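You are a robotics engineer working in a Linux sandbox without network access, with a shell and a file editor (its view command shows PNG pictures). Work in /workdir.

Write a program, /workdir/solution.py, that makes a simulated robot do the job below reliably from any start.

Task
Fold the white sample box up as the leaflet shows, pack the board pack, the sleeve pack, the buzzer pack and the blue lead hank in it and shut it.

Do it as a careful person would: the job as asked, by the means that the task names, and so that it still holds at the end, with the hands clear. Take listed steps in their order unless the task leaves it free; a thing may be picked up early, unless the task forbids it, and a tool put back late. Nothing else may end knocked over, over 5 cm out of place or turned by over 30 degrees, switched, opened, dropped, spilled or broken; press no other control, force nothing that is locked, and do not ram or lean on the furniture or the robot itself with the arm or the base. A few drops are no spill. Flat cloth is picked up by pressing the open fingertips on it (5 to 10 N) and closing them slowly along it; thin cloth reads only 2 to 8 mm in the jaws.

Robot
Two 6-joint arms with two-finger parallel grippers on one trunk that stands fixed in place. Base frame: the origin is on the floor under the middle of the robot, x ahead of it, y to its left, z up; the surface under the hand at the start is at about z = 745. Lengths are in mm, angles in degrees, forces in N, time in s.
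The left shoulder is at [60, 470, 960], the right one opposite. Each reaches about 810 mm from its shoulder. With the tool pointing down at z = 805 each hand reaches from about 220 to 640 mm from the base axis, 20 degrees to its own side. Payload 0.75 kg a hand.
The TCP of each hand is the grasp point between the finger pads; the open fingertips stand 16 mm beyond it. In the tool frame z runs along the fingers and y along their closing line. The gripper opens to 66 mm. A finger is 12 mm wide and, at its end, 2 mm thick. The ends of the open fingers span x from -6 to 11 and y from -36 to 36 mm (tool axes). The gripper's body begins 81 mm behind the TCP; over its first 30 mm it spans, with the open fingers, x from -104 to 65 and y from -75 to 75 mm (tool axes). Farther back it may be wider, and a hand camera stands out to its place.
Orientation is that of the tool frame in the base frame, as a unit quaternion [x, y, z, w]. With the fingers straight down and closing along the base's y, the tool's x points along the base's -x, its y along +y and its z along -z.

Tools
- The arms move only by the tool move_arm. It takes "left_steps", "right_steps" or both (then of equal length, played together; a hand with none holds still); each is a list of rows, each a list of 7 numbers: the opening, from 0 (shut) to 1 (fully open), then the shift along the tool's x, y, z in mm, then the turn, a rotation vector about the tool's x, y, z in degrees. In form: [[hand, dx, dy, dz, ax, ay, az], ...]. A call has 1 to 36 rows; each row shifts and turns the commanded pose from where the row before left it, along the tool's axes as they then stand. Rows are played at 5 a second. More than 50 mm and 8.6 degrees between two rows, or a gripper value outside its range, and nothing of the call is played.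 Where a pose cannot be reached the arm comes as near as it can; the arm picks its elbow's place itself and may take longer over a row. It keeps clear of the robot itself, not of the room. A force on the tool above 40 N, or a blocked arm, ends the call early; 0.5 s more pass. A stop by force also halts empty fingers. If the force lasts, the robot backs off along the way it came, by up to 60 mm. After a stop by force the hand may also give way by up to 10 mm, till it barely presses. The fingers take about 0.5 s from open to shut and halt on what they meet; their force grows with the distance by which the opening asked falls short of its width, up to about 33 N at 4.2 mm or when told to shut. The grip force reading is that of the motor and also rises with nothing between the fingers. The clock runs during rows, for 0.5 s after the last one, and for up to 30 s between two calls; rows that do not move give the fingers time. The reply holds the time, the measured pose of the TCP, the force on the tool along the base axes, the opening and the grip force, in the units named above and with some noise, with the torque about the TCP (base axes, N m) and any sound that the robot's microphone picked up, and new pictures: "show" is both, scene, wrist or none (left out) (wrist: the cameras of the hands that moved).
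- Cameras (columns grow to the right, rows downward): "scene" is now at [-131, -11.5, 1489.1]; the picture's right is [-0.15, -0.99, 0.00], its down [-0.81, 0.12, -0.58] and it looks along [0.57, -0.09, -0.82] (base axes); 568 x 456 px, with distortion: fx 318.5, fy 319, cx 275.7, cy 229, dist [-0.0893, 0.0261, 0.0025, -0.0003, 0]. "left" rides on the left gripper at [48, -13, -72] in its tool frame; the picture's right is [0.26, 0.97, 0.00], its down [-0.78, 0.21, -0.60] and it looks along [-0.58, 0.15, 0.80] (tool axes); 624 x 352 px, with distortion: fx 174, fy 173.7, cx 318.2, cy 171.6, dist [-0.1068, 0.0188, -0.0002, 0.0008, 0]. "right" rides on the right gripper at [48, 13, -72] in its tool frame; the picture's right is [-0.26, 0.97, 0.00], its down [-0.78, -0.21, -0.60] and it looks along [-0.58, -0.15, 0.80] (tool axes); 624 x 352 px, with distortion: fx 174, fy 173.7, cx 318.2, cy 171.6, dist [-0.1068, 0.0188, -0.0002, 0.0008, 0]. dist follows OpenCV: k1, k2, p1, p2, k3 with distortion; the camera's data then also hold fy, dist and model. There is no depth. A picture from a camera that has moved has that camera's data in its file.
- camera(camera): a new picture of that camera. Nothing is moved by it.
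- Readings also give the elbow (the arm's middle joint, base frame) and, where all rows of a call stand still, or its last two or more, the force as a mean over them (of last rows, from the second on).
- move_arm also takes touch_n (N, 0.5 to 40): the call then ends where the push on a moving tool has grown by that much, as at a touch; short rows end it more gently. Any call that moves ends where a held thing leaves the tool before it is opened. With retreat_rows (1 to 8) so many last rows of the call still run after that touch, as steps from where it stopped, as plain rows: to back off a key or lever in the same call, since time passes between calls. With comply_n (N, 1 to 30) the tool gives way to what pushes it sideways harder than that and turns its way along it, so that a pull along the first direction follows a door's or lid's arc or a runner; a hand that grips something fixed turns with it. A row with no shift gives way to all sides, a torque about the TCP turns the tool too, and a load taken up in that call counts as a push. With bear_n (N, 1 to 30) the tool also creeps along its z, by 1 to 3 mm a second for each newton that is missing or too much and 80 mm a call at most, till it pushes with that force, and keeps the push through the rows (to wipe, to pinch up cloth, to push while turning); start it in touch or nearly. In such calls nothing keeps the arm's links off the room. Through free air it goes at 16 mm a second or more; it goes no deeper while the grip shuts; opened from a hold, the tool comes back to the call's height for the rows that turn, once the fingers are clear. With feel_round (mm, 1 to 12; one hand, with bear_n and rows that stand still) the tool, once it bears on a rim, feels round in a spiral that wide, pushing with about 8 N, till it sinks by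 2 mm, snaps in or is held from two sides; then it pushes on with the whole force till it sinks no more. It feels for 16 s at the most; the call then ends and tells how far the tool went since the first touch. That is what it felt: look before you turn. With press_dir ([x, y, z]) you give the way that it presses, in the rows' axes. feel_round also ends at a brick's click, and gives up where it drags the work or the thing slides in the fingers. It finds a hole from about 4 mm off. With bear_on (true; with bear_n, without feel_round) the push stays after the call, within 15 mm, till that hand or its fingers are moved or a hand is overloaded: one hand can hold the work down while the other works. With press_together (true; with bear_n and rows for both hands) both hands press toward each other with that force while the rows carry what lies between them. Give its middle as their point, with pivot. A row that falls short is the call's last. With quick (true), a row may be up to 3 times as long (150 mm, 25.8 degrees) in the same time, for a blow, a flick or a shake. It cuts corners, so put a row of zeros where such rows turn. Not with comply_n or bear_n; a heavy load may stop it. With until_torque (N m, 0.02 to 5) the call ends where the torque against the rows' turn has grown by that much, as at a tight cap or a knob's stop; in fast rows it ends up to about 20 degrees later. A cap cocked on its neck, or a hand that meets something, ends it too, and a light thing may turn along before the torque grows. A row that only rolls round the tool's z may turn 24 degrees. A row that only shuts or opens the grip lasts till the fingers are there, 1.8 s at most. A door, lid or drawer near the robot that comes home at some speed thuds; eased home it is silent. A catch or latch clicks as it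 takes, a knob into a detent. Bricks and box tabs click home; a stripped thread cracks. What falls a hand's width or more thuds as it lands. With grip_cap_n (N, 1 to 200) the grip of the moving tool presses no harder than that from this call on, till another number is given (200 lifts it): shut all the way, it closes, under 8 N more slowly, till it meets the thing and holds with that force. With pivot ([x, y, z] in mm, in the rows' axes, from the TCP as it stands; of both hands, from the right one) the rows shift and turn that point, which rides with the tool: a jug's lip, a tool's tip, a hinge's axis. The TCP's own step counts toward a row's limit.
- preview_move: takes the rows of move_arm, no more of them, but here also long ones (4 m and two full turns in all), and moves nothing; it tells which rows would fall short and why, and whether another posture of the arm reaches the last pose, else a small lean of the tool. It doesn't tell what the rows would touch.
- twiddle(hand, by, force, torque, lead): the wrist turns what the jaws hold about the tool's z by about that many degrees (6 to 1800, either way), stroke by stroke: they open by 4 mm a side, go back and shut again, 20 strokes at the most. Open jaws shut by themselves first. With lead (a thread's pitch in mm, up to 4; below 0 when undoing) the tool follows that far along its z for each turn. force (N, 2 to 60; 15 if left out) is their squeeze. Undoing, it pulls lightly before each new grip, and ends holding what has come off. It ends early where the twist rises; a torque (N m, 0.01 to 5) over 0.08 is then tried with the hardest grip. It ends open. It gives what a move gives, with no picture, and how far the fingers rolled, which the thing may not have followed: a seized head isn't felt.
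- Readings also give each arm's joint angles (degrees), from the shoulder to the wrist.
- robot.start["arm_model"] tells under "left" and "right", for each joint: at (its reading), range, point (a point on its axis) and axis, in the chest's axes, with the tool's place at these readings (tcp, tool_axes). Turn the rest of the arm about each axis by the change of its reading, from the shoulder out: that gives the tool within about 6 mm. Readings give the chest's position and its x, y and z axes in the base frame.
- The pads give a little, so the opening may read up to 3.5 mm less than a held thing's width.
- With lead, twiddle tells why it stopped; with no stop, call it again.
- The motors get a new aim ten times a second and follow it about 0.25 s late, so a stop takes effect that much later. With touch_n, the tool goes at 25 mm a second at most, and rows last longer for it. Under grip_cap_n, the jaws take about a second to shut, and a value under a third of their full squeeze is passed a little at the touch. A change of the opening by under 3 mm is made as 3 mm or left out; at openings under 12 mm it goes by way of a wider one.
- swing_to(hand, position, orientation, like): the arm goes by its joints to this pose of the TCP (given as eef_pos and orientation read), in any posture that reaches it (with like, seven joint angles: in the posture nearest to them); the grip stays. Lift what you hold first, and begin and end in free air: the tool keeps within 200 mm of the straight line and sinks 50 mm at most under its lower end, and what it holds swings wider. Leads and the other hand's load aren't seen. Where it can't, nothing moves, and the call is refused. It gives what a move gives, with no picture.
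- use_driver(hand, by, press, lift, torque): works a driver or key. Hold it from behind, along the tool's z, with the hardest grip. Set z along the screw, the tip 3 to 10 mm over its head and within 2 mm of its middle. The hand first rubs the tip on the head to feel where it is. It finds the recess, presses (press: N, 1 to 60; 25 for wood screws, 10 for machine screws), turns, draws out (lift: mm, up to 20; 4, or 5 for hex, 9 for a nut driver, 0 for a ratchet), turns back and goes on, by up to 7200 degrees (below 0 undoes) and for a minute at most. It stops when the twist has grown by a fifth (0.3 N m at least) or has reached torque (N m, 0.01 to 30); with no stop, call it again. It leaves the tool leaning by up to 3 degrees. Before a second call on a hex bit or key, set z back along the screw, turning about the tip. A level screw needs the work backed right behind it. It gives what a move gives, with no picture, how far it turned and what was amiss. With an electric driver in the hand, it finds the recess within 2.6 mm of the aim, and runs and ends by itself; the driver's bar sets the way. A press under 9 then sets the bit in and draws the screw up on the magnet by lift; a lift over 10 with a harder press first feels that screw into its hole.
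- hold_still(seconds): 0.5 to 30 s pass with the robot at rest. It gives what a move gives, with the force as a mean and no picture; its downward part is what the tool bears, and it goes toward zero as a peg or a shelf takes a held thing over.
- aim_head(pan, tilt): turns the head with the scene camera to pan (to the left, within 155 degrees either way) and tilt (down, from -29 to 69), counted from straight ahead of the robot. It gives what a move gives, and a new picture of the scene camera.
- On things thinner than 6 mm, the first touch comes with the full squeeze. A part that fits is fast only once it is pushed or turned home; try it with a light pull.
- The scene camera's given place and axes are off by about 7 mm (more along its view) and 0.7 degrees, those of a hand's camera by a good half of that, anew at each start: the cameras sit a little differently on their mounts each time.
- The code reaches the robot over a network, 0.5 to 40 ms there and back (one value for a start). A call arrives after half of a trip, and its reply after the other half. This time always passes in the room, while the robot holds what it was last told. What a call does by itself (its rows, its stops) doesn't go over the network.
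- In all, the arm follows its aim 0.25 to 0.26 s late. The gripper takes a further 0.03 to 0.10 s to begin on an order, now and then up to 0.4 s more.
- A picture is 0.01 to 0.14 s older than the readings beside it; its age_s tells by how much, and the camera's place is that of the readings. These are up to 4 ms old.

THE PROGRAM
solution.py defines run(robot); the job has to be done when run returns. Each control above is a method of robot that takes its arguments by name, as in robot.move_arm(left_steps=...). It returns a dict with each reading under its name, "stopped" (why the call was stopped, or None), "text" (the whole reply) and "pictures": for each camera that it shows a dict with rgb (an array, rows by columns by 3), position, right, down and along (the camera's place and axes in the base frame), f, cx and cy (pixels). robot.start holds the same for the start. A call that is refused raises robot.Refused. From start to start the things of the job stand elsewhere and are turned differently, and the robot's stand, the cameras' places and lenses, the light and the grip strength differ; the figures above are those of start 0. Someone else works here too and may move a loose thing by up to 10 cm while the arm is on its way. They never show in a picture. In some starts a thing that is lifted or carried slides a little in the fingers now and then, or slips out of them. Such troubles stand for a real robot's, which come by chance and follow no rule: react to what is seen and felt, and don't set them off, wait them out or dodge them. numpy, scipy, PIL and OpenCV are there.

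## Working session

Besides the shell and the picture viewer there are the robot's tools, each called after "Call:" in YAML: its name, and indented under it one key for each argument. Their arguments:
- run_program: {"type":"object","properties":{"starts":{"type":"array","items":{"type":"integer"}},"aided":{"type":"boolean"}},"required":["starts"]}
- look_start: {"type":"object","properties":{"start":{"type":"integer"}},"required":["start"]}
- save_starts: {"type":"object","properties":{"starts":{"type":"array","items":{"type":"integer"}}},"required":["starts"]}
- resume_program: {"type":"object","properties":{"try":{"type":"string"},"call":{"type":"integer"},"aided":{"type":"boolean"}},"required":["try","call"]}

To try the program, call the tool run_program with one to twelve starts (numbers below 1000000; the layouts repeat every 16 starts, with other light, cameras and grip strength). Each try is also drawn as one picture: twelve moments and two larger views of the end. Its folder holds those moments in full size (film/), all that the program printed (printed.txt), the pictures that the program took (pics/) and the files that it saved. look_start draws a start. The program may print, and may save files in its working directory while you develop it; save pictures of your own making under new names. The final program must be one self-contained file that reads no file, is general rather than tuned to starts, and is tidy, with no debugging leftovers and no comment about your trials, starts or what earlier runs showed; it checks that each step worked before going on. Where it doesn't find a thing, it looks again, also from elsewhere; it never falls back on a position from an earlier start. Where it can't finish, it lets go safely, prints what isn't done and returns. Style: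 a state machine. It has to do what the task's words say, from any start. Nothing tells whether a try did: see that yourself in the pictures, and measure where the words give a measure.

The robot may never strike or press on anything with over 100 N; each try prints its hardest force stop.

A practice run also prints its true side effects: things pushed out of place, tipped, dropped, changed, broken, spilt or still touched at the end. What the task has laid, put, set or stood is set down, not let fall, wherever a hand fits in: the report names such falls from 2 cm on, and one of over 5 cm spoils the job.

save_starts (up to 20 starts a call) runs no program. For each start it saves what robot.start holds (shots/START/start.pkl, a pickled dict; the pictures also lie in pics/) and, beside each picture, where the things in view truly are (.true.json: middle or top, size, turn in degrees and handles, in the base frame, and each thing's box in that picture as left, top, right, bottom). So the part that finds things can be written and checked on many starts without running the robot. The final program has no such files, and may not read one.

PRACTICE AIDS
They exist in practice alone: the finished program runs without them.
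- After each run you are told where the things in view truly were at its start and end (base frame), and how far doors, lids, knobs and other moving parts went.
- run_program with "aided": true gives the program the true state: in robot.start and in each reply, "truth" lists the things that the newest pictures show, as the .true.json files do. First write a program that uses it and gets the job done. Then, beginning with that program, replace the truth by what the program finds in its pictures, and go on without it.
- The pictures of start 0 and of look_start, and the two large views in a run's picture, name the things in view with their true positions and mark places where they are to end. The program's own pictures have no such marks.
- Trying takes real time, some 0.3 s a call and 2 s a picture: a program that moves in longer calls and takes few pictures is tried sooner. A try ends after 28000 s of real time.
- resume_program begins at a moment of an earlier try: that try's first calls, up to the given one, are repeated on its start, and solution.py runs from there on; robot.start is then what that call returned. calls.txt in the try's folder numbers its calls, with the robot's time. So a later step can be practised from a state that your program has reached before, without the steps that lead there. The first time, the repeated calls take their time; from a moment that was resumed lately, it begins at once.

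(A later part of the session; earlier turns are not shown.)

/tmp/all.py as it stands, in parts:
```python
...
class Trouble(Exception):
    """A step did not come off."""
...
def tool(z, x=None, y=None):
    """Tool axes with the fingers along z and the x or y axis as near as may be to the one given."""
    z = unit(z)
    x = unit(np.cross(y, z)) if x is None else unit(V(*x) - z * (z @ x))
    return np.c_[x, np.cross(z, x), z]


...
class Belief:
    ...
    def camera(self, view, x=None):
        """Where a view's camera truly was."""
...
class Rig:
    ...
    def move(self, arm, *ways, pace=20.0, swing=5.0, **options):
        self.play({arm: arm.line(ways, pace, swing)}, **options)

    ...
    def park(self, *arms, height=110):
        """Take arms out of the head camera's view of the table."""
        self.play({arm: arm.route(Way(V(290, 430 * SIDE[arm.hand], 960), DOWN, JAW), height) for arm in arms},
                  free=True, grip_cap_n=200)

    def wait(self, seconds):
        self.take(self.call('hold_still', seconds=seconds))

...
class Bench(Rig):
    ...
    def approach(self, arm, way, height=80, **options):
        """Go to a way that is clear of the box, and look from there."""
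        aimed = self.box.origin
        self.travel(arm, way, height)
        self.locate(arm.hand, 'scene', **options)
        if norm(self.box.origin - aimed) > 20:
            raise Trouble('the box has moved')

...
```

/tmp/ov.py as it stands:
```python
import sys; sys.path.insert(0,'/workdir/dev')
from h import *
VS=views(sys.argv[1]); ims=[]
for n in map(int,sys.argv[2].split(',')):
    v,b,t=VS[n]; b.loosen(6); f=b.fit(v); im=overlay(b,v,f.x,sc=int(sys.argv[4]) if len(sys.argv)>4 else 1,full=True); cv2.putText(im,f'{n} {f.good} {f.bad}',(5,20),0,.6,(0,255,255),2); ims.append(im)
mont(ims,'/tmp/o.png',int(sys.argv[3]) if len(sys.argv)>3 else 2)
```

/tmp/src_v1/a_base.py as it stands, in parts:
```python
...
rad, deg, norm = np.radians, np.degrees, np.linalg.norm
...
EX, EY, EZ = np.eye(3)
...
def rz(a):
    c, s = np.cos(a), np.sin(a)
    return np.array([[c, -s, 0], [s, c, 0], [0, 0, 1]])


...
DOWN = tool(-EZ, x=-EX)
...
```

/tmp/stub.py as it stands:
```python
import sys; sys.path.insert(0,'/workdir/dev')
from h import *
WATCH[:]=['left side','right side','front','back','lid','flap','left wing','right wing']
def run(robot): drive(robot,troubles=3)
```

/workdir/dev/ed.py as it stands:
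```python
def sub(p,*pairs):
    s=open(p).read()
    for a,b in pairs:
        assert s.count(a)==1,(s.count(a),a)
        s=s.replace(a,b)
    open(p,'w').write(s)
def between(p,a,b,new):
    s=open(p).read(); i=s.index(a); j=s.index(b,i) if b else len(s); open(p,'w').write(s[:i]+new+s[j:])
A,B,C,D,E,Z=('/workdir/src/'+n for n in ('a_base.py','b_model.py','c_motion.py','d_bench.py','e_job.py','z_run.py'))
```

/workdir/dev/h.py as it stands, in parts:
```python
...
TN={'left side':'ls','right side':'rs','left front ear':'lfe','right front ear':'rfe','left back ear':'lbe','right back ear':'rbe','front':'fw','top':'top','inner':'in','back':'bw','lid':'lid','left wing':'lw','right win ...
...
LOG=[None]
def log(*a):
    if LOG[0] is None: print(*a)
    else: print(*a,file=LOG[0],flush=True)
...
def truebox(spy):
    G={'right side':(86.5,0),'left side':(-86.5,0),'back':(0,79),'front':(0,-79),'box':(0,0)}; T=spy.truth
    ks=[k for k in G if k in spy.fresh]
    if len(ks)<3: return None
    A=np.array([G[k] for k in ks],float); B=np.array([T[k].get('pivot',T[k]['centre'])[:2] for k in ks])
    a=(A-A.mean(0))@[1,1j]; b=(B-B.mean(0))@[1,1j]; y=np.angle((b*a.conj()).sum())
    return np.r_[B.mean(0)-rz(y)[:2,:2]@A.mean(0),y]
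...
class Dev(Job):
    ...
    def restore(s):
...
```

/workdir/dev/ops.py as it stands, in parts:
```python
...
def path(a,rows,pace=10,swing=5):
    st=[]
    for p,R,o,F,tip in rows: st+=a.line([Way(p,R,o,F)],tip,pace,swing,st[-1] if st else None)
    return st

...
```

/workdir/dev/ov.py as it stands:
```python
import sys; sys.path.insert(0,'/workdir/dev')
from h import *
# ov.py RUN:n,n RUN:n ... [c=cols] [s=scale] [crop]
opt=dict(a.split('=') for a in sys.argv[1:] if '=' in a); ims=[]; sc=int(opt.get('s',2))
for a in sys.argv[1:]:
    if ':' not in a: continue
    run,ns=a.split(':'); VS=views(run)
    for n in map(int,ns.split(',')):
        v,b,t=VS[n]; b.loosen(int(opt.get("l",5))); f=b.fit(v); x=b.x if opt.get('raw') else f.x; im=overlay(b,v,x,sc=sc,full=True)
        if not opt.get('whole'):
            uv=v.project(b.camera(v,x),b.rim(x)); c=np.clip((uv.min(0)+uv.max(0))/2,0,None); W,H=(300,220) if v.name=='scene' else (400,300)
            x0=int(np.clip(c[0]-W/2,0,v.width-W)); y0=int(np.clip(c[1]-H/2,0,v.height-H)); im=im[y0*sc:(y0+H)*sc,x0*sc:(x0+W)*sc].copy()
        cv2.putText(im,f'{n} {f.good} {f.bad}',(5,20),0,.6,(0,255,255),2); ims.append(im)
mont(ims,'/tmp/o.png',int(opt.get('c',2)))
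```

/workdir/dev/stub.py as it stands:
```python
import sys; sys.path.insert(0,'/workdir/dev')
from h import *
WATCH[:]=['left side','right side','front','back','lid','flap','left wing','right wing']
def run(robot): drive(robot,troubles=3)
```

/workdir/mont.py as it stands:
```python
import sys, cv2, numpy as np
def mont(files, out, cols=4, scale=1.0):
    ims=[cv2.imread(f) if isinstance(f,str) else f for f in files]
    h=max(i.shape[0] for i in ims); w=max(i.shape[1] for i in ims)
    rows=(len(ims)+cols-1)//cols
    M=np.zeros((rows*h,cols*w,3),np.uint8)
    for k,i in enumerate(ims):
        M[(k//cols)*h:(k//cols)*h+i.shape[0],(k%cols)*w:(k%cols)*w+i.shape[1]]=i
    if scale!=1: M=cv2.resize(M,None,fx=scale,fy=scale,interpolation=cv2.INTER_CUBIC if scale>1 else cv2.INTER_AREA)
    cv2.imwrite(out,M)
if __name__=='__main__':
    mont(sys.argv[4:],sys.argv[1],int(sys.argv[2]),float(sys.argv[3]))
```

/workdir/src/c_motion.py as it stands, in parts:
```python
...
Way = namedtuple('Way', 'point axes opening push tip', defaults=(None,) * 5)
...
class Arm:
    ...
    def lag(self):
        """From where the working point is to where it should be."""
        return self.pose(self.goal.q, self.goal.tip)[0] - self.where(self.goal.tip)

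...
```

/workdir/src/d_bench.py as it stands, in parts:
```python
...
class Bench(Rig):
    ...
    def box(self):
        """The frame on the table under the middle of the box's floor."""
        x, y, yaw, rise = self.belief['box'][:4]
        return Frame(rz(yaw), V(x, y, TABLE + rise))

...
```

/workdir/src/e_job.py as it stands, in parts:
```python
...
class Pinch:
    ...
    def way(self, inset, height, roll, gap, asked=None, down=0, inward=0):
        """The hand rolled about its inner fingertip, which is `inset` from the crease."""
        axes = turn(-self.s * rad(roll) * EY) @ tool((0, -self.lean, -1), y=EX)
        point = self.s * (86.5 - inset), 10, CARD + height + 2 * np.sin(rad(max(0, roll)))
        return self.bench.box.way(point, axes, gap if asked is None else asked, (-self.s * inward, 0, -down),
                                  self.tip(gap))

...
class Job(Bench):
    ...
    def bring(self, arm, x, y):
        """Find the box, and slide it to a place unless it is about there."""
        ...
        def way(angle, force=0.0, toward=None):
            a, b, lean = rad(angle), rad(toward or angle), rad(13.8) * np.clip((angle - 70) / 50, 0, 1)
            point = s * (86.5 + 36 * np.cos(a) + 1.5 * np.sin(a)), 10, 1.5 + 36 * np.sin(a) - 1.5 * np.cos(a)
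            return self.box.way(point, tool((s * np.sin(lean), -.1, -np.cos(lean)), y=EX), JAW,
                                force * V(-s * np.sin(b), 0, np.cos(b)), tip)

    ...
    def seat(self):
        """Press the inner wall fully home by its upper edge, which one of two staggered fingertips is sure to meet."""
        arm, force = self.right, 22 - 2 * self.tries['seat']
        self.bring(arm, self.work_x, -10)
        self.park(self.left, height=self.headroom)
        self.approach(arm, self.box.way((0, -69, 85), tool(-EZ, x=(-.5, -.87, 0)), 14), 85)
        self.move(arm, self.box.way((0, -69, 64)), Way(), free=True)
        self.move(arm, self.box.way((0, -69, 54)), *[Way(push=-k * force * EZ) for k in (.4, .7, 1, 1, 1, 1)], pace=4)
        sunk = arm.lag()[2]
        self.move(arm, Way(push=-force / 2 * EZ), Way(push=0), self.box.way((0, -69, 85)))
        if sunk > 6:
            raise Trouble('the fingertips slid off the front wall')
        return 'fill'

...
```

Call:
resume_program:
  try: "067_start124"
  call: 275
  aided: true

```text
start 124: the program ran to its end; ended at 715 s after 12 calls; force stops 0; side effects: none; picture: runs/073_start124/film.png
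truly, at the start (base frame, mm): white sample box middle [400.0, 238.0, 746.0], turned -30.0 degrees; board pack middle [374.0, -273.0, 755.0], turned -55.0 degrees; white sample box inside top [401.0, 239.0, 748.0], turned -30.0 degrees; sleeve pack middle [303.0, -136.0, 754.0], turned 107.0 degrees; buzzer pack middle [630.0, -167.0, 754.0], turned 74.0 degrees; blue lead hank middle [383.0, -21.0, 755.0], turned 103.0 degrees; white sample box wall top middle [332.0, 122.0, 746.0], turned to -0.0 degrees (shut 90.0, open 0.0); white sample box front wall middle [347.0, 147.0, 746.0], turned to -0.0 degrees (shut 90.0, open 0.0); white sample box inner wall middle [318.0, 98.0, 746.0], turned to -0.0 degrees (shut 90.0, open 0.0); white sample box left front ear middle [250.0, 204.0, 746.0], turned to -0.0 degrees (shut 90.0, open 0.0); white sample box right front ear middle [444.0, 90.0, 746.0], turned to -0.0 degrees (shut 90.0, open 0.0); white sample box left side middle [303.0, 294.0, 746.0], turned to -0.0 degrees (shut 90.0, open 0.0); white sample box right side middle [497.0, 181.0, 746.0], turned to 0.0 degrees (shut 90.0, open 0.0); white sample box back wall middle [453.0, 328.0, 746.0], turned to -0.0 degrees (shut 90.0, open 0.0); white sample box left back ear middle [356.0, 384.0, 746.0], turned to 0.0 degrees (shut 90.0, open 0.0); white sample box right back ear middle [550.0, 271.0, 746.0], turned to 0.0 degrees (shut 90.0, open 0.0)
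truly, at the end (base frame, mm): white sample box middle [380.0, -14.0, 746.0], turned -1.0 degrees; board pack middle [374.0, -273.0, 755.0], turned -55.0 degrees; white sample box inside top [380.0, -12.0, 748.0], turned -1.0 degrees; sleeve pack middle [307.0, -337.0, 754.0], turned 179.0 degrees; buzzer pack middle [630.0, -167.0, 754.0], turned 74.0 degrees; blue lead hank middle [303.0, -211.0, 755.0], turned 180.0 degrees; white sample box wall top middle [379.0, -90.0, 798.0], turned to 84.7 degrees (shut 90.0, open 0.0); white sample box inner wall middle [379.0, -86.0, 773.0], turned to 94.4 degrees (shut 90.0, open 0.0); white sample box front wall middle [379.0, -93.0, 772.0], turned to 89.5 degrees (shut 90.0, open 0.0); white sample box right side middle [467.0, -15.0, 772.0], turned to 89.6 degrees (shut 90.0, open 0.0); white sample box left side middle [294.0, -13.0, 772.0], turned to 89.8 degrees (shut 90.0, open 0.0); white sample box right back ear middle [439.0, 62.0, 772.0], turned to 87.6 degrees (shut 90.0, open 0.0); white sample box left back ear middle [323.0, 65.0, 772.0], turned to 84.9 degrees (shut 90.0, open 0.0); white sample box back wall middle [382.0, 88.0, 757.0], turned to 24.6 degrees (shut 90.0, open 0.0); white sample box right lid wing middle [465.0, 142.0, 841.0], turned to 86.7 degrees (shut 90.0, open 0.0); white sample box lid middle [382.0, 156.0, 827.0], turned to 28.0 degrees (shut 90.0, open 0.0)
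truly, parts that move: white sample box wall top turns from 90 (shut) to 0 (open) degrees: -0 at the start, -0 to 84.7 on the way, 84.7 at the end; white sample box front wall turns from 90 (shut) to 0 (open) degrees: -0 at the start, -0 to 89.8 on the way, 89.5 at the end; white sample box inner wall turns from 90 (shut) to 0 (open) degrees: -0 at the start, -0 to 104.3 on the way, 94.4 at the end; white sample box left front ear turns from 90 (shut) to 0 (open) degrees: -0 at the start, -0 to -0 on the way, -0 at the end; white sample box right front ear turns from 90 (shut) to 0 (open) degrees: -0 at the start, -0 to -0 on the way, -0 at the end; white sample box left side turns from 90 (shut) to 0 (open) degrees: -0 at the start, -0 to 89.8 on the way, 89.8 at the end; white sample box right side turns from 90 (shut) to 0 (open) degrees: 0 at the start, 0 to 89.6 on the way, 89.6 at the end; white sample box back wall turns from 90 (shut) to 0 (open) degrees: -0 at the start, -0 to 27 on the way, 24.6 at the end
ended at fill t 714 calls 286 real 6
{'fw': 89.5, 'top': 84.7, 'in': 94.4, 'ls': 89.8, 'rs': 89.6} click, click
```

Call:
resume_program:
  try: "067_start131"
  call: 255
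  aided: true

```text
start 131: the program ran to its end; ended at 679 s after 12 calls; force stops 0; side effects: none; picture: runs/074_start131/film.png
truly, at the start (base frame, mm): white sample box middle [496.0, 202.0, 746.0], turned -4.0 degrees; board pack middle [576.0, -38.0, 755.0], turned -151.0 degrees; white sample box inside top [496.0, 203.0, 748.0], turned -4.0 degrees; sleeve pack middle [391.0, -178.0, 754.0], turned 65.0 degrees; buzzer pack middle [554.0, -271.0, 754.0], turned 6.0 degrees; blue lead hank middle [474.0, -107.0, 755.0], turned 128.0 degrees; white sample box left front ear middle [377.0, 105.0, 746.0], turned to -0.0 degrees (shut 90.0, open 0.0); white sample box inner wall middle [484.0, 40.0, 746.0], turned to -0.0 degrees (shut 90.0, open 0.0); white sample box left side middle [384.0, 210.0, 746.0], turned to -0.0 degrees (shut 90.0, open 0.0); white sample box wall top middle [486.0, 68.0, 746.0], turned to -0.0 degrees (shut 90.0, open 0.0); white sample box front wall middle [488.0, 97.0, 746.0], turned to -0.0 degrees (shut 90.0, open 0.0); white sample box left back ear middle [392.0, 314.0, 746.0], turned to 0.0 degrees (shut 90.0, open 0.0); white sample box right front ear middle [600.0, 89.0, 746.0], turned to -0.0 degrees (shut 90.0, open 0.0)
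truly, at the end (base frame, mm): white sample box middle [404.0, -15.0, 746.0], turned -1.0 degrees; board pack middle [480.0, -332.0, 755.0], turned -179.0 degrees; white sample box inside top [404.0, -13.0, 748.0], turned -1.0 degrees; sleeve pack middle [391.0, -178.0, 754.0], turned 65.0 degrees; buzzer pack middle [554.0, -271.0, 754.0], turned 6.0 degrees; blue lead hank middle [394.0, -302.0, 755.0], turned 180.0 degrees; white sample box wall top middle [402.0, -91.0, 798.0], turned to 85.7 degrees (shut 90.0, open 0.0); white sample box inner wall middle [402.0, -87.0, 773.0], turned to 93.5 degrees (shut 90.0, open 0.0); white sample box front wall middle [402.0, -94.0, 772.0], turned to 89.4 degrees (shut 90.0, open 0.0); white sample box right front ear middle [459.0, -92.0, 772.0], turned to 89.6 degrees (shut 90.0, open 0.0); white sample box left front ear middle [345.0, -90.0, 772.0], turned to 89.6 degrees (shut 90.0, open 0.0); white sample box right side middle [490.0, -17.0, 772.0], turned to 89.6 degrees (shut 90.0, open 0.0); white sample box left side middle [317.0, -13.0, 772.0], turned to 90.0 degrees (shut 90.0, open 0.0); white sample box right back ear middle [463.0, 61.0, 772.0], turned to 87.6 degrees (shut 90.0, open 0.0); white sample box left back ear middle [347.0, 64.0, 772.0], turned to 85.8 degrees (shut 90.0, open 0.0); white sample box back wall middle [406.0, 85.0, 761.0], turned to 33.2 degrees (shut 90.0, open 0.0)
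truly, parts that move: white sample box left front ear turns from 90 (shut) to 0 (open) degrees: -0 at the start, -50.5 to 140.9 on the way, 89.6 at the end; white sample box inner wall turns from 90 (shut) to 0 (open) degrees: -0 at the start, -0 to 117.7 on the way, 93.5 at the end; white sample box left side turns from 90 (shut) to 0 (open) degrees: -0 at the start, -0 to 152.3 on the way, 90 at the end; white sample box wall top turns from 90 (shut) to 0 (open) degrees: -0 at the start, -0.2 to 85.7 on the way, 85.7 at the end; white sample box front wall turns from 90 (shut) to 0 (open) degrees: -0 at the start, -2.6 to 90.4 on the way, 89.4 at the end; white sample box left back ear turns from 90 (shut) to 0 (open) degrees: 0 at the start, -50.4 to 144.2 on the way, 85.8 at the end; white sample box right front ear turns from 90 (shut) to 0 (open) degrees: -0 at the start, -33.4 to 148 on the way, 89.6 at the end; white sample box left lid wing turns from 90 (shut) to 0 (open) degrees: 0 at the start, 0 to 147.1 on the way, 87.8 at the end
ended at fill t 679 calls 266 real 7
{'fw': 89.4, 'top': 85.7, 'in': 93.5, 'ls': 90.0, 'rs': 89.6} click, click
```

```bash
cd /workdir && for r in runs/073* runs/074*; do echo $r; grep -E "seat:|TROUBLE|HEARD" $r/log.txt | cut -c1-130; done
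```

```text
runs/073_start124
[281] seat:1630 r [ -0.9 -70.   84.7] lag [0.9 1.  0.3] o 14.3 F 20 fw=90 top=75 in=104
[282] seat:1630 SEE right (114, 14) [377.6 -20.4  -0.6] err [-3.6 -8.4  0.1] fw=90/90 top=79/75 in=101/104 bw=28/27 lid=29/29 flap
[283] seat:1631 r [  0.4 -69.6  64.2] lag [-0.4  0.6 -0.2] o 14.3 F 7 fw=90 top=75 in=104
[284] seat:1632 r [  0.6 -70.6  54. ] lag [-0.6  1.6 -0. ] o 14.1 F 30 fw=90 top=84 in=95
[285] seat:1634 r [  1.1 -70.7  83.5] lag [-1.1  1.7  1.5] o 14.3 F 9 fw=90 top=85 in=94
runs/074_start131
[261] seat:1630 r [ -0.2 -68.3  84. ] lag [ 0.2 -0.7  1. ] o 14.2 F 22 fw=90 top=77 in=102
[262] seat:1630 SEE right (83, 18) [406.9 -19.9  -0.8] err [ 2.5 -5.7  0.2] fw=90/90 top=79/77 in=101/102 bw=36/34 lid=26/27 flap=
[263] seat:1631 r [ -0.2 -69.4  63.3] lag [0.2 0.4 0.7] o 14.2 F 23 fw=90 top=77 in=102
[264] seat:1632 r [  0.7 -69.3  54.2] lag [-0.7  0.3 -0.2] o 14.2 F 25 fw=90 top=85 in=94
[265] seat:1634 r [ -0.3 -69.6  83.7] lag [0.3 0.6 1.3] o 14.2 F 7 fw=89 top=86 in=94
```

```bash
cd /workdir && python3 dev/ov.py 073:282 072:283 074:262 c=2 s=2 2>&1 | tail -5
```

```text
(no output)
```

View /tmp/o.png

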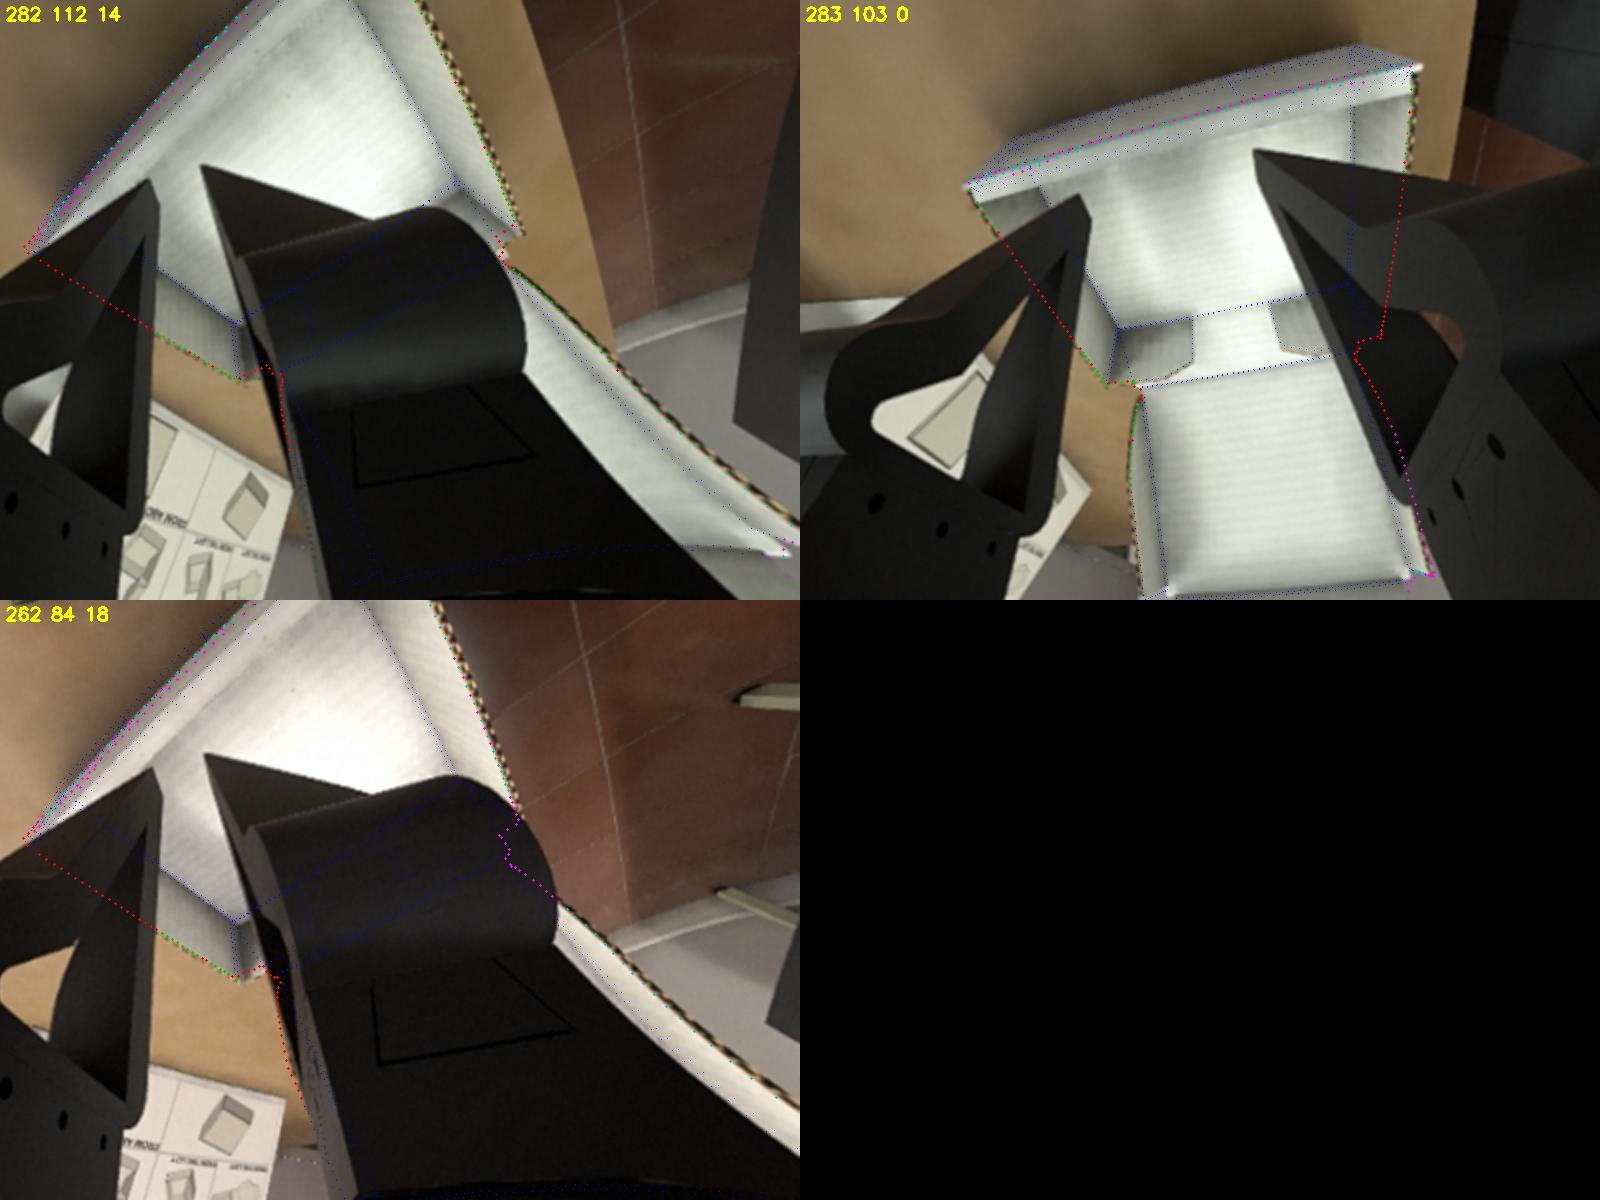

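```bash
cd /workdir && cat > dev/errs.py <<'EOF'
import sys,glob,re,collections,numpy as np
D=collections.defaultdict(list)
for r in sys.argv[1:]:
    for f in glob.glob(f'/workdir/runs/{r}*/log.txt'):
        for l in open(f):
            m=re.match(r'\[\d+\] (\w+):(\d+) SEE (\w+) \((\d+), (\d+)\) \[.*?\] err \[(.*?)\]',l)
            if m: D[m[1],m[2],m[3]].append([float(v) for v in m[6].split()])
for k,v in sorted(D.items(),key=lambda kv:int(kv[0][1])):
    v=np.array(v); print(*k,len(v),'mean',v.mean(0).round(1),'sd',v.std(0).round(1),'max',np.abs(v).max(0))
EOF
python3 dev/errs.py 067
```

```text
find_inside 968 right 48 mean [0.1 0.8 0.4] sd [2.7 2.3 0.5] max [5.8 5.6 1.4]
survey 1215 scene 12 mean [ 1.6 -0.1  0. ] sd [4.8 9.  0.6] max [11.2 15.2  1.3]
calibrate 1220 scene 12 mean [1.6 0.3 0. ] sd [5.1 7.5 0.5] max [13.3 12.7  1.3]
calibrate 1227 scene 12 mean [-0.6  1.2  0.1] sd [2.2 2.1 0.4] max [3.9 6.1 1.1]
clear 1235 scene 24 mean [-0.5  1.2  0.1] sd [2.2 2.1 0.4] max [3.7 6.3 1.1]
raise_side 1256 left 80 mean [-0.5  1.   0.1] sd [2.2 2.3 0.4] max [5.7 6.7 1.3]
sides 1278 scene 13 mean [-0.7  1.1  0.1] sd [2.2 2.  0.4] max [3.6 6.2 1. ]
sides 1286 left 24 mean [-0.8  1.2  0.1] sd [2.4 2.3 0.4] max [5.2 6.3 1.1]
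hold_side 1298 left 13 mean [-1.1  3.   0.3] sd [2.6 2.3 0.8] max [6.2 7.4 2.2]
hold_front 1311 right 12 mean [-2.4 -0.1  0.1] sd [3.2 1.9 0.4] max [6.3 4.4 0.9]
pin 1320 right 13 mean [-0.   1.8 -0.1] sd [2.6 2.2 0.5] max [4.3 7.1 1. ]
bring 1332 scene 37 mean [0.1 1.8 0.3] sd [2.7 2.5 0.4] max [6.3 9.3 1.2]
bring 1336 scene 12 mean [0.8 2.5 0.4] sd [2.5 2.3 0.4] max [5.3 7.4 1.2]
push_over 1364 left 25 mean [-0.6  1.5  0.1] sd [2.3 1.8 0.4] max [4.9 5.8 1. ]
square 1381 left 24 mean [-0.5  1.7  0.1] sd [2.6 2.1 0.5] max [5.2 6.6 1. ]
fold_ear 1408 left 48 mean [-0.3  1.2  0. ] sd [2.5 2.1 0.5] max [6.1 6.2 1.3]
front 1445 right 12 mean [-0.8  2.2  0.1] sd [3.  2.3 0.4] max [5.8 7.1 0.8]
front 1456 right 12 mean [-1.7 -0.2 -0. ] sd [3.3 2.3 0.4] max [7.4 4.8 0.9]
roll 1474 right 13 mean [-1.9 -0.3 -0.1] sd [3.6 2.9 0.5] max [8.2 5.2 0.8]
slide_home 1513 right 17 mean [-0.4  1.8  0.1] sd [3.2 1.6 0.4] max [5.8 5.4 1. ]
lock 1521 right 5 mean [2.4 2.5 0. ] sd [3.1 1.  0.2] max [5.8 3.2 0.3]
back 1563 scene 12 mean [-1.1  0.7  0.2] sd [2.6 2.  0.4] max [4.8 5.2 1.2]
fold_wing 1578 scene 24 mean [-1.   1.   0.1] sd [2.4 2.2 0.4] max [5.  6.2 1.1]
fold_wing 1589 scene 24 mean [-1.   0.3  0.1] sd [3.1 2.2 0.4] max [6.8 5.3 1.3]
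flap 1606 scene 12 mean [0.8 1.7 0.3] sd [2.5 2.4 0.4] max [4.6 6.4 1.2]
flap 1619 scene 12 mean [1.8 3.4 0.7] sd [2.6 2.6 0.3] max [6.2 9.7 1.3]
stow 1646 right 47 mean [1.3 0.9 0.4] sd [4.2 2.2 0.6] max [16.2  5.6  2.2]
stow 1646 scene 1 mean [-2.  -1.6 -0.2] sd [0. 0. 0.] max [2.  1.6 0.2]
shut 1699 right 10 mean [-1.  -0.5  0.4] sd [3.8 2.6 0.5] max [7.2 4.7 1.4]
shut 1699 scene 2 mean [-3.2  0.2 -0.2] sd [1.6 1.2 0.2] max [4.8 1.4 0.3]
shut 1701 scene 12 mean [-0.8  0.1  0.1] sd [2.6 2.1 0.4] max [4.8 3.7 0.7]
inspect 1730 scene 12 mean [-2.5  1.   0.2] sd [3.2 2.9 0.5] max [7.4 5.9 0.9]
step 1760 scene 3 mean [-3.8  0.8  0.2] sd [1.2 1.4 0.1] max [5.5 2.8 0.4]
```

```bash
cd /workdir && cat > dev/errs.py <<'EOF'
import sys,glob,re,collections,numpy as np
D=collections.defaultdict(list)
for r in sys.argv[1:]:
    for f in glob.glob(f'/workdir/runs/{r}*/log.txt'):
        L=[m for m in (re.match(r'\[\d+\] (\w+):(\d+) SEE (\w+) \((\d+), (\d+)\) \[.*?\] err \[(.*?)\]',l) for l in open(f)) if m]
        E=np.array([[float(v) for v in m[6].split()] for m in L]); base=np.median([e for e,m in zip(E,L) if m[1] in('raise_side','sides','fold_ear','find_inside')],0)
        for m,e in zip(L,E): D[m[1],m[2],m[3]].append(e-base)
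for k,v in sorted(D.items(),key=lambda kv:int(kv[0][1])):
    v=np.array(v); print(*k,len(v),'mean',v.mean(0).round(1),'sd',v.std(0).round(1),'max',np.abs(v).max(0).round(1))
EOF
python3 dev/errs.py 067 | grep -E "find_inside|bring|shut|hold_front|slide_home|lock|flap|inspect|stow"
```

```text
find_inside 968 right 48 mean [ 0.5 -0.3  0.2] sd [1.6 0.6 0.4] max [5.1 1.6 1.2]
hold_front 1311 right 12 mean [-2.  -1.2 -0. ] sd [1.9 0.6 0.2] max [5.2 2.2 0.4]
bring 1332 scene 37 mean [0.6 0.8 0.2] sd [1.7 1.2 0.3] max [5.3 3.9 1. ]
bring 1336 scene 12 mean [1.3 1.4 0.3] sd [1.6 0.7 0.3] max [3.7 2.8 0.9]
slide_home 1513 right 17 mean [-0.3  1.  -0. ] sd [1.8 0.9 0.2] max [4.3 2.8 0.4]
lock 1521 right 5 mean [ 1.7  2.4 -0. ] sd [1.5 1.5 0.2] max [4.3 3.7 0.3]
flap 1606 scene 12 mean [1.3 0.6 0.1] sd [1.3 0.8 0.3] max [3.3 2.8 0.8]
flap 1619 scene 12 mean [2.3 2.3 0.6] sd [1.5 1.  0.2] max [4.9 4.3 1. ]
stow 1646 right 47 mean [ 1.8 -0.2  0.3] sd [3.6 0.6 0.5] max [15.5  1.6  2. ]
stow 1646 scene 1 mean [-0.8 -0.8 -0. ] sd [0. 0. 0.] max [0.8 0.8 0. ]
shut 1699 right 10 mean [-0.9 -1.8  0.2] sd [2.4 1.1 0.2] max [4.1 3.4 0.5]
shut 1699 scene 2 mean [-0.9 -0.1 -0. ] sd [0.5 0.  0.2] max [1.4 0.1 0.2]
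shut 1701 scene 12 mean [-0.4 -1.  -0.1] sd [1.1 0.8 0.3] max [2.2 2.5 0.5]
inspect 1730 scene 12 mean [-2.  -0.1  0. ] sd [1.7 1.9 0.3] max [4.9 4.4 0.7]
```

```bash
cd /workdir && python3 - <<'EOF'
import sys; sys.path.insert(0,'dev')
from ed import *
sub(E,("""        self.approach(arm, self.box.way((0, -69, 85), tool(-EZ, x=(-.5, -.87, 0)), 14), 85)
        self.move(arm, self.box.way((0, -69, 64)), Way(), free=True)
        self.move(arm, self.box.way((0, -69, 54)), *[Way(push=-k * force * EZ) for k in (.4, .7, 1, 1, 1, 1)], pace=4)
        sunk = arm.lag()[2]
        self.move(arm, Way(push=-force / 2 * EZ), Way(push=0), self.box.way((0, -69, 85)))
""","""        self.approach(arm, self.box.way((0, -25, 80), DOWN, 44))
        self.move(arm, self.box.way((0, -70, 66), rz(rad(60)) @ DOWN, 14), Way(), swing=8, free=True)
        self.move(arm, self.box.way((0, -70, 54)), *[Way(push=-k * force * EZ) for k in (.4, .7, 1, 1, 1, 1)], pace=4)
        sunk = arm.lag()[2]
        self.move(arm, Way(push=-force / 2 * EZ), Way(push=0), self.box.way((0, -70, 85)))
"""))
EOF
```

```text
(no output)
```

Call:
resume_program:
  try: "067_start124"
  call: 275
  aided: true

```text
start 124: the program ran to its end; ended at 714 s after 12 calls; force stops 0; side effects: none; picture: runs/075_start124/film.png
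truly, at the start (base frame, mm): white sample box middle [400.0, 238.0, 746.0], turned -30.0 degrees; board pack middle [374.0, -273.0, 755.0], turned -55.0 degrees; white sample box inside top [401.0, 239.0, 748.0], turned -30.0 degrees; sleeve pack middle [303.0, -136.0, 754.0], turned 107.0 degrees; buzzer pack middle [630.0, -167.0, 754.0], turned 74.0 degrees; blue lead hank middle [383.0, -21.0, 755.0], turned 103.0 degrees; white sample box wall top middle [332.0, 122.0, 746.0], turned to -0.0 degrees (shut 90.0, open 0.0); white sample box front wall middle [347.0, 147.0, 746.0], turned to -0.0 degrees (shut 90.0, open 0.0); white sample box inner wall middle [318.0, 98.0, 746.0], turned to -0.0 degrees (shut 90.0, open 0.0); white sample box left front ear middle [250.0, 204.0, 746.0], turned to -0.0 degrees (shut 90.0, open 0.0); white sample box right front ear middle [444.0, 90.0, 746.0], turned to -0.0 degrees (shut 90.0, open 0.0); white sample box left side middle [303.0, 294.0, 746.0], turned to -0.0 degrees (shut 90.0, open 0.0); white sample box right side middle [497.0, 181.0, 746.0], turned to 0.0 degrees (shut 90.0, open 0.0); white sample box back wall middle [453.0, 328.0, 746.0], turned to -0.0 degrees (shut 90.0, open 0.0); white sample box left back ear middle [356.0, 384.0, 746.0], turned to 0.0 degrees (shut 90.0, open 0.0); white sample box right back ear middle [550.0, 271.0, 746.0], turned to 0.0 degrees (shut 90.0, open 0.0)
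truly, at the end (base frame, mm): white sample box middle [381.0, -14.0, 746.0], turned -1.0 degrees; board pack middle [374.0, -273.0, 755.0], turned -55.0 degrees; white sample box inside top [381.0, -12.0, 748.0], turned -1.0 degrees; sleeve pack middle [307.0, -337.0, 754.0], turned 179.0 degrees; buzzer pack middle [630.0, -167.0, 754.0], turned 74.0 degrees; blue lead hank middle [303.0, -211.0, 755.0], turned 180.0 degrees; white sample box wall top middle [379.0, -90.0, 798.0], turned to 83.4 degrees (shut 90.0, open 0.0); white sample box inner wall middle [379.0, -86.0, 773.0], turned to 95.7 degrees (shut 90.0, open 0.0); white sample box front wall middle [379.0, -93.0, 772.0], turned to 89.5 degrees (shut 90.0, open 0.0); white sample box right side middle [467.0, -15.0, 772.0], turned to 89.6 degrees (shut 90.0, open 0.0); white sample box left side middle [294.0, -13.0, 772.0], turned to 89.8 degrees (shut 90.0, open 0.0); white sample box right back ear middle [440.0, 62.0, 772.0], turned to 87.7 degrees (shut 90.0, open 0.0); white sample box left back ear middle [324.0, 65.0, 772.0], turned to 84.9 degrees (shut 90.0, open 0.0); white sample box back wall middle [382.0, 89.0, 757.0], turned to 24.2 degrees (shut 90.0, open 0.0); white sample box right lid wing middle [466.0, 142.0, 840.0], turned to 86.7 degrees (shut 90.0, open 0.0); white sample box lid middle [383.0, 157.0, 826.0], turned to 27.9 degrees (shut 90.0, open 0.0)
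truly, parts that move: white sample box wall top turns from 90 (shut) to 0 (open) degrees: -0 at the start, -0 to 83.4 on the way, 83.4 at the end; white sample box front wall turns from 90 (shut) to 0 (open) degrees: -0 at the start, -0 to 89.8 on the way, 89.5 at the end; white sample box inner wall turns from 90 (shut) to 0 (open) degrees: -0 at the start, -0 to 104.3 on the way, 95.7 at the end; white sample box left front ear turns from 90 (shut) to 0 (open) degrees: -0 at the start, -0 to 89.6 on the way, 89.6 at the end; white sample box right front ear turns from 90 (shut) to 0 (open) degrees: -0 at the start, -0 to -0 on the way, -0 at the end; white sample box left side turns from 90 (shut) to 0 (open) degrees: -0 at the start, -0 to 89.8 on the way, 89.8 at the end; white sample box right side turns from 90 (shut) to 0 (open) degrees: 0 at the start, 0 to 89.6 on the way, 89.6 at the end; white sample box back wall turns from 90 (shut) to 0 (open) degrees: -0 at the start, -0 to 27 on the way, 24.2 at the end
ended at fill t 714 calls 286 real 6
{'fw': 89.5, 'top': 83.4, 'in': 95.7, 'ls': 89.8, 'rs': 89.6} click, click
```

Call:
resume_program:
  try: "067_start131"
  call: 255
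  aided: true

```text
start 131: the program ran to its end; ended at 679 s after 12 calls; force stops 0; side effects: none; picture: runs/076_start131/film.png
truly, at the start (base frame, mm): white sample box middle [496.0, 202.0, 746.0], turned -4.0 degrees; board pack middle [576.0, -38.0, 755.0], turned -151.0 degrees; white sample box inside top [496.0, 203.0, 748.0], turned -4.0 degrees; sleeve pack middle [391.0, -178.0, 754.0], turned 65.0 degrees; buzzer pack middle [554.0, -271.0, 754.0], turned 6.0 degrees; blue lead hank middle [474.0, -107.0, 755.0], turned 128.0 degrees; white sample box left front ear middle [377.0, 105.0, 746.0], turned to -0.0 degrees (shut 90.0, open 0.0); white sample box inner wall middle [484.0, 40.0, 746.0], turned to -0.0 degrees (shut 90.0, open 0.0); white sample box left side middle [384.0, 210.0, 746.0], turned to -0.0 degrees (shut 90.0, open 0.0); white sample box wall top middle [486.0, 68.0, 746.0], turned to -0.0 degrees (shut 90.0, open 0.0); white sample box front wall middle [488.0, 97.0, 746.0], turned to -0.0 degrees (shut 90.0, open 0.0); white sample box left back ear middle [392.0, 314.0, 746.0], turned to 0.0 degrees (shut 90.0, open 0.0); white sample box right front ear middle [600.0, 89.0, 746.0], turned to -0.0 degrees (shut 90.0, open 0.0)
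truly, at the end (base frame, mm): white sample box middle [405.0, -15.0, 746.0], turned -1.0 degrees; board pack middle [480.0, -332.0, 755.0], turned -179.0 degrees; white sample box inside top [405.0, -13.0, 748.0], turned -1.0 degrees; sleeve pack middle [391.0, -178.0, 754.0], turned 65.0 degrees; buzzer pack middle [554.0, -271.0, 754.0], turned 6.0 degrees; blue lead hank middle [394.0, -302.0, 755.0], turned 180.0 degrees; white sample box wall top middle [403.0, -91.0, 798.0], turned to 87.3 degrees (shut 90.0, open 0.0); white sample box inner wall middle [403.0, -87.0, 773.0], turned to 91.9 degrees (shut 90.0, open 0.0); white sample box front wall middle [403.0, -94.0, 772.0], turned to 89.4 degrees (shut 90.0, open 0.0); white sample box left side middle [318.0, -13.0, 772.0], turned to 90.0 degrees (shut 90.0, open 0.0); white sample box right side middle [491.0, -17.0, 772.0], turned to 89.6 degrees (shut 90.0, open 0.0); white sample box right back ear middle [464.0, 61.0, 772.0], turned to 87.6 degrees (shut 90.0, open 0.0); white sample box left back ear middle [348.0, 64.0, 772.0], turned to 85.8 degrees (shut 90.0, open 0.0); white sample box back wall middle [407.0, 86.0, 760.0], turned to 32.9 degrees (shut 90.0, open 0.0); white sample box lid middle [408.0, 144.0, 838.0], turned to 27.0 degrees (shut 90.0, open 0.0); white sample box right lid wing middle [490.0, 127.0, 851.0], turned to 88.3 degrees (shut 90.0, open 0.0)
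truly, parts that move: white sample box left front ear turns from 90 (shut) to 0 (open) degrees: -0 at the start, -0 to 89.6 on the way, 89.6 at the end; white sample box inner wall turns from 90 (shut) to 0 (open) degrees: -0 at the start, -0 to 103 on the way, 91.9 at the end; white sample box left side turns from 90 (shut) to 0 (open) degrees: -0 at the start, -0 to 90 on the way, 90 at the end; white sample box wall top turns from 90 (shut) to 0 (open) degrees: -0 at the start, -0 to 87.3 on the way, 87.3 at the end; white sample box front wall turns from 90 (shut) to 0 (open) degrees: -0 at the start, -0 to 89.9 on the way, 89.4 at the end; white sample box left back ear turns from 90 (shut) to 0 (open) degrees: 0 at the start, 0 to 85.9 on the way, 85.8 at the end; white sample box right front ear turns from 90 (shut) to 0 (open) degrees: -0 at the start, -0 to -0 on the way, -0 at the end; white sample box lid flap turns from 90 (shut) to 0 (open) degrees: 54.9 at the start, 54.9 to 54.9 on the way, 54.9 at the end
ended at fill t 679 calls 266 real 7
{'fw': 89.4, 'top': 87.3, 'in': 91.9, 'ls': 90.0, 'rs': 89.6} click, click
```

```bash
cd /workdir && for r in runs/075* runs/076*; do echo $r; grep -E "seat:|TROUBLE|HEARD" $r/log.txt | cut -c1-130; done
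```

```text
runs/075_start124
[281] seat:1630 r [ -0.3 -27.2  80.5] lag [ 0.3  2.2 -0.5] o 44.3 F 24 fw=90 top=75 in=104
[282] seat:1630 SEE right (60, 2) [376.7 -12.2   0.3] err [-4.1 -0.6  1.2] fw=90/90 top=79/75 in=101/104 bw=30/27 lid=28/29 flap=5
[283] seat:1631 r [ -1.3 -69.8  65.4] lag [ 1.3 -0.2  0.6] o 14.3 F 22 fw=90 top=75 in=104
[284] seat:1632 r [ -1.  -72.2  54.2] lag [ 1.   2.2 -0.2] o 14.3 F 29 fw=90 top=83 in=96
[285] seat:1634 r [  2.2 -69.4  85. ] lag [-2.2 -0.6  0. ] o 14.3 F 9 fw=90 top=83 in=96
runs/076_start131
[261] seat:1630 r [ -0.3 -25.2  79.8] lag [0.3 0.2 0.2] o 44.2 F 27 fw=90 top=77 in=102
[262] seat:1630 SEE right (62, 4) [408.3 -12.1  -0.9] err [3.7 1.9 0.3] fw=90/90 top=79/77 in=101/102 bw=37/33 lid=26/27 flap=53/5
[263] seat:1631 r [ -0.1 -69.   64.2] lag [ 0.1 -1.   1.8] o 14.2 F 23 fw=90 top=77 in=102
[264] seat:1632 r [  0.1 -69.8  54.1] lag [-0.1 -0.2 -0.1] o 14.2 F 28 fw=90 top=87 in=92
[265] seat:1634 r [ -0.6 -69.9  83.7] lag [ 0.6 -0.1  1.3] o 14.2 F 8 fw=89 top=87 in=92
```

```bash
cd /workdir && cat > solution.py <<'EOF'
import sys; sys.path.insert(0,'/workdir/dev')
from h import *
WATCH[:]=['front','top','inner']
def run(robot):
    LOG[0]=open('log.txt','w'); j=Dev(robot); j.restore()
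    def ang(tag):
        j.robot.camera(camera='scene'); T=j.robot.truth
        log(tag,{TN[k]:T[k]['now'] for k in ('front','top','inner')},truebox(j.robot),j.heard)
    j.bring(j.right, j.work_x, -10)
    j.park(j.left, height=j.headroom)
    arm=j.right
    j.approach(arm, j.box.way((0, -25, 80), DOWN, 44))
    j.move(arm, j.box.way((0, -68, 66), rz(rad(60)) @ DOWN, 14), Way(), swing=8, free=True)
    for f in (17,20,20,23):
        j.move(arm, j.box.way((0, -68, 54)),*[Way(push=-k * f * EZ) for k in (.4, .7, 1, 1)],pace=4)
        ang(f'press {f}')
        j.wait(4); ang('held')
        j.move(arm, Way(push=-f/2*EZ),Way(push=0),j.box.way((0, -68, 60)))
    ang('off')
EOF
```

```text
(no output)
```

Call:
resume_program:
  try: "067_start124"
  call: 275
  aided: true

```text
start 124: the program ran to its end; ended at 740 s after 29 calls; force stops 0; side effects: none; picture: runs/077_start124/film.png
truly, at the start (base frame, mm): white sample box middle [400.0, 238.0, 746.0], turned -30.0 degrees; board pack middle [374.0, -273.0, 755.0], turned -55.0 degrees; white sample box inside top [401.0, 239.0, 748.0], turned -30.0 degrees; sleeve pack middle [303.0, -136.0, 754.0], turned 107.0 degrees; buzzer pack middle [630.0, -167.0, 754.0], turned 74.0 degrees; blue lead hank middle [383.0, -21.0, 755.0], turned 103.0 degrees; white sample box wall top middle [332.0, 122.0, 746.0], turned to -0.0 degrees (shut 90.0, open 0.0); white sample box front wall middle [347.0, 147.0, 746.0], turned to -0.0 degrees (shut 90.0, open 0.0); white sample box inner wall middle [318.0, 98.0, 746.0], turned to -0.0 degrees (shut 90.0, open 0.0); white sample box left front ear middle [250.0, 204.0, 746.0], turned to -0.0 degrees (shut 90.0, open 0.0); white sample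 box right front ear middle [444.0, 90.0, 746.0], turned to -0.0 degrees (shut 90.0, open 0.0); white sample box left side middle [303.0, 294.0, 746.0], turned to -0.0 degrees (shut 90.0, open 0.0); white sample box right side middle [497.0, 181.0, 746.0], turned to 0.0 degrees (shut 90.0, open 0.0); white sample box back wall middle [453.0, 328.0, 746.0], turned to -0.0 degrees (shut 90.0, open 0.0); white sample box left back ear middle [356.0, 384.0, 746.0], turned to 0.0 degrees (shut 90.0, open 0.0); white sample box right back ear middle [550.0, 271.0, 746.0], turned to 0.0 degrees (shut 90.0, open 0.0)
truly, at the end (base frame, mm): white sample box middle [379.0, -17.0, 746.0], turned -1.0 degrees; board pack middle [374.0, -273.0, 755.0], turned -55.0 degrees; white sample box inside top [379.0, -15.0, 748.0], turned -1.0 degrees; sleeve pack middle [307.0, -337.0, 754.0], turned 179.0 degrees; buzzer pack middle [630.0, -167.0, 754.0], turned 74.0 degrees; blue lead hank middle [303.0, -211.0, 755.0], turned 180.0 degrees; white sample box wall top middle [377.0, -93.0, 797.0], turned to 92.4 degrees (shut 90.0, open 0.0); white sample box inner wall middle [377.0, -89.0, 772.0], turned to 86.8 degrees (shut 90.0, open 0.0); white sample box front wall middle [377.0, -96.0, 772.0], turned to 89.4 degrees (shut 90.0, open 0.0); white sample box right side middle [465.0, -19.0, 772.0], turned to 89.6 degrees (shut 90.0, open 0.0); white sample box left side middle [292.0, -16.0, 772.0], turned to 89.8 degrees (shut 90.0, open 0.0); white sample box right back ear middle [438.0, 59.0, 772.0], turned to 87.6 degrees (shut 90.0, open 0.0); white sample box left back ear middle [322.0, 62.0, 772.0], turned to 84.9 degrees (shut 90.0, open 0.0); white sample box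 back wall middle [380.0, 86.0, 756.0], turned to 22.5 degrees (shut 90.0, open 0.0); white sample box lid middle [381.0, 157.0, 822.0], turned to 27.1 degrees (shut 90.0, open 0.0); white sample box right lid wing middle [464.0, 143.0, 838.0], turned to 86.7 degrees (shut 90.0, open 0.0)
truly, parts that move: white sample box wall top turns from 90 (shut) to 0 (open) degrees: -0 at the start, -0 to 93.1 on the way, 92.4 at the end; white sample box front wall turns from 90 (shut) to 0 (open) degrees: -0 at the start, -0 to 89.8 on the way, 89.4 at the end; white sample box inner wall turns from 90 (shut) to 0 (open) degrees: -0 at the start, -0 to 104.3 on the way, 86.8 at the end; white sample box left front ear turns from 90 (shut) to 0 (open) degrees: -0 at the start, -0 to 89.6 on the way, 89.6 at the end; white sample box right front ear turns from 90 (shut) to 0 (open) degrees: -0 at the start, -0 to -0 on the way, -0 at the end; white sample box left side turns from 90 (shut) to 0 (open) degrees: -0 at the start, -0 to 89.8 on the way, 89.8 at the end; white sample box right side turns from 90 (shut) to 0 (open) degrees: 0 at the start, 0 to 89.6 on the way, 89.6 at the end; white sample box back wall turns from 90 (shut) to 0 (open) degrees: -0 at the start, -0 to 27 on the way, 22.5 at the end
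```

```bash
cd /workdir && cut -c1-130 runs/077_start124/log.txt | tail -n +6
```

```text
[281] exp r [ -0.9 -27.1  80.3] lag [ 0.9  2.1 -0.3] o 44.3 F 24 fw=90 top=75 in=104
[282] exp SEE right (60, 3) [376.3 -12.    0.4] err [-4.5 -0.8  1.2] fw=90/90 top=79/75 in=101/104 bw=30/27 lid=28/29 flap=54/52 r
[283] exp r [ -0.8 -68.2  65.1] lag [0.8 0.2 0.9] o 14.3 F 19 fw=90 top=75 in=104
[284] exp r [ -0.6 -68.6  54.9] lag [ 0.6  0.6 -0.9] o 14.5 F 26 fw=90 top=76 in=102
press 17 {'fw': 89.6, 'top': 76.5, 'in': 102.5} [380.8 -11.2  -0. ] click, click
held {'fw': 89.5, 'top': 79.8, 'in': 99.2} [380.8 -11.8  -0. ] click, click
[288] exp r [  0.8 -67.6  59.5] lag [-0.8 -0.4  0.5] o 14.3 F 10 fw=90 top=80 in=99
[289] exp r [ -0.3 -70.2  54.3] lag [ 0.3  2.2 -0.3] o 14.5 F 29 fw=90 top=82 in=97
press 20 {'fw': 89.5, 'top': 82.3, 'in': 96.8} [380.8 -12.2  -0. ] click, click
held {'fw': 89.4, 'top': 86.6, 'in': 92.6} [380.2 -13.   -0. ] click, click
[293] exp r [  1.7 -67.8  59.5] lag [-1.7 -0.2  0.5] o 14.3 F 7 fw=89 top=87 in=92
[294] exp r [  1.5 -69.3  53.8] lag [-1.5  1.3  0.2] o 14.7 F 29 fw=89 top=87 in=92
press 20 {'fw': 89.4, 'top': 87.2, 'in': 92.0} [380.2 -14.   -0. ] click, click
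held {'fw': 89.4, 'top': 88.4, 'in': 90.8} [379.2 -15.   -0. ] click, click
[298] exp r [  0.2 -70.5  59.3] lag [-0.2  2.5  0.7] o 14.3 F 9 fw=89 top=88 in=91
[299] exp r [  0.9 -69.4  53.5] lag [-0.9  1.4  0.5] o 14.5 F 30 fw=89 top=90 in=89
press 23 {'fw': 89.4, 'top': 89.8, 'in': 89.4} [378.8 -16.   -0. ] click, click
held {'fw': 89.5, 'top': 93.1, 'in': 87.4} [378.6 -16.2  -0. ] click, click
[303] exp r [  2.6 -67.7  58.7] lag [-2.6 -0.3  1.3] o 14.3 F 10 fw=89 top=92 in=87
off {'fw': 89.4, 'top': 92.4, 'in': 86.8} [378.6 -17.2  -0. ] click, click
```

```bash
cd /workdir && python3 - <<'EOF'
import sys; sys.path.insert(0,'dev')
from ed import *
between(E,"    def seat(self):","    # ------------------------------------------------------------ packing and shutting",'''    def seat(self):
        """Press the inner wall fully home by its upper edge, with the two fingertips staggered across it."""
        arm, force = self.right, 23 - 2 * self.tries['seat']
        self.bring(arm, self.work_x, -10)
        self.park(self.left, height=self.headroom)
        self.approach(arm, self.box.way((0, -25, 80), DOWN, 44))
        self.move(arm, self.box.way((0, -69, 66), rz(rad(60)) @ DOWN, 14), Way(), swing=8, free=True)
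        self.move(arm, self.box.way((0, -69, 54)), *[Way(push=-k * force * EZ) for k in (0.4, 0.7, 1, 1)], pace=4)
        self.wait(4)
        sunk = arm.lag()[2]
        self.move(arm, Way(push=-force / 2 * EZ), Way(push=0), self.box.way((0, -69, 85)))
        if sunk > 6:
            raise Trouble('the fingertips slid off the front wall')
        return 'fill'

''')
EOF
cp dev/stub.py solution.py; cat dev/fin.py
```

```text
import sys; sys.path.insert(0,'/workdir/dev')
from h import *
for d in sorted(sum((glob.glob(f'/workdir/runs/{r}*') for r in sys.argv[1:]),[])):
    st=list(records(d+'/ck2.pkl'))[-1]; T=st['truth']; L=open(d+'/log.txt').read()
    print(os.path.basename(d),st['state'],' '.join(f"{TN[k]}={T[k]['now']:.0f}" for k in CREASES if k in T),'| clicks',L.count('click'),'thud',L.count('thud'),'other',{l.split(None,2)[2] for l in L.splitlines() if 'HEARD' in l and 'click' not in l})
```

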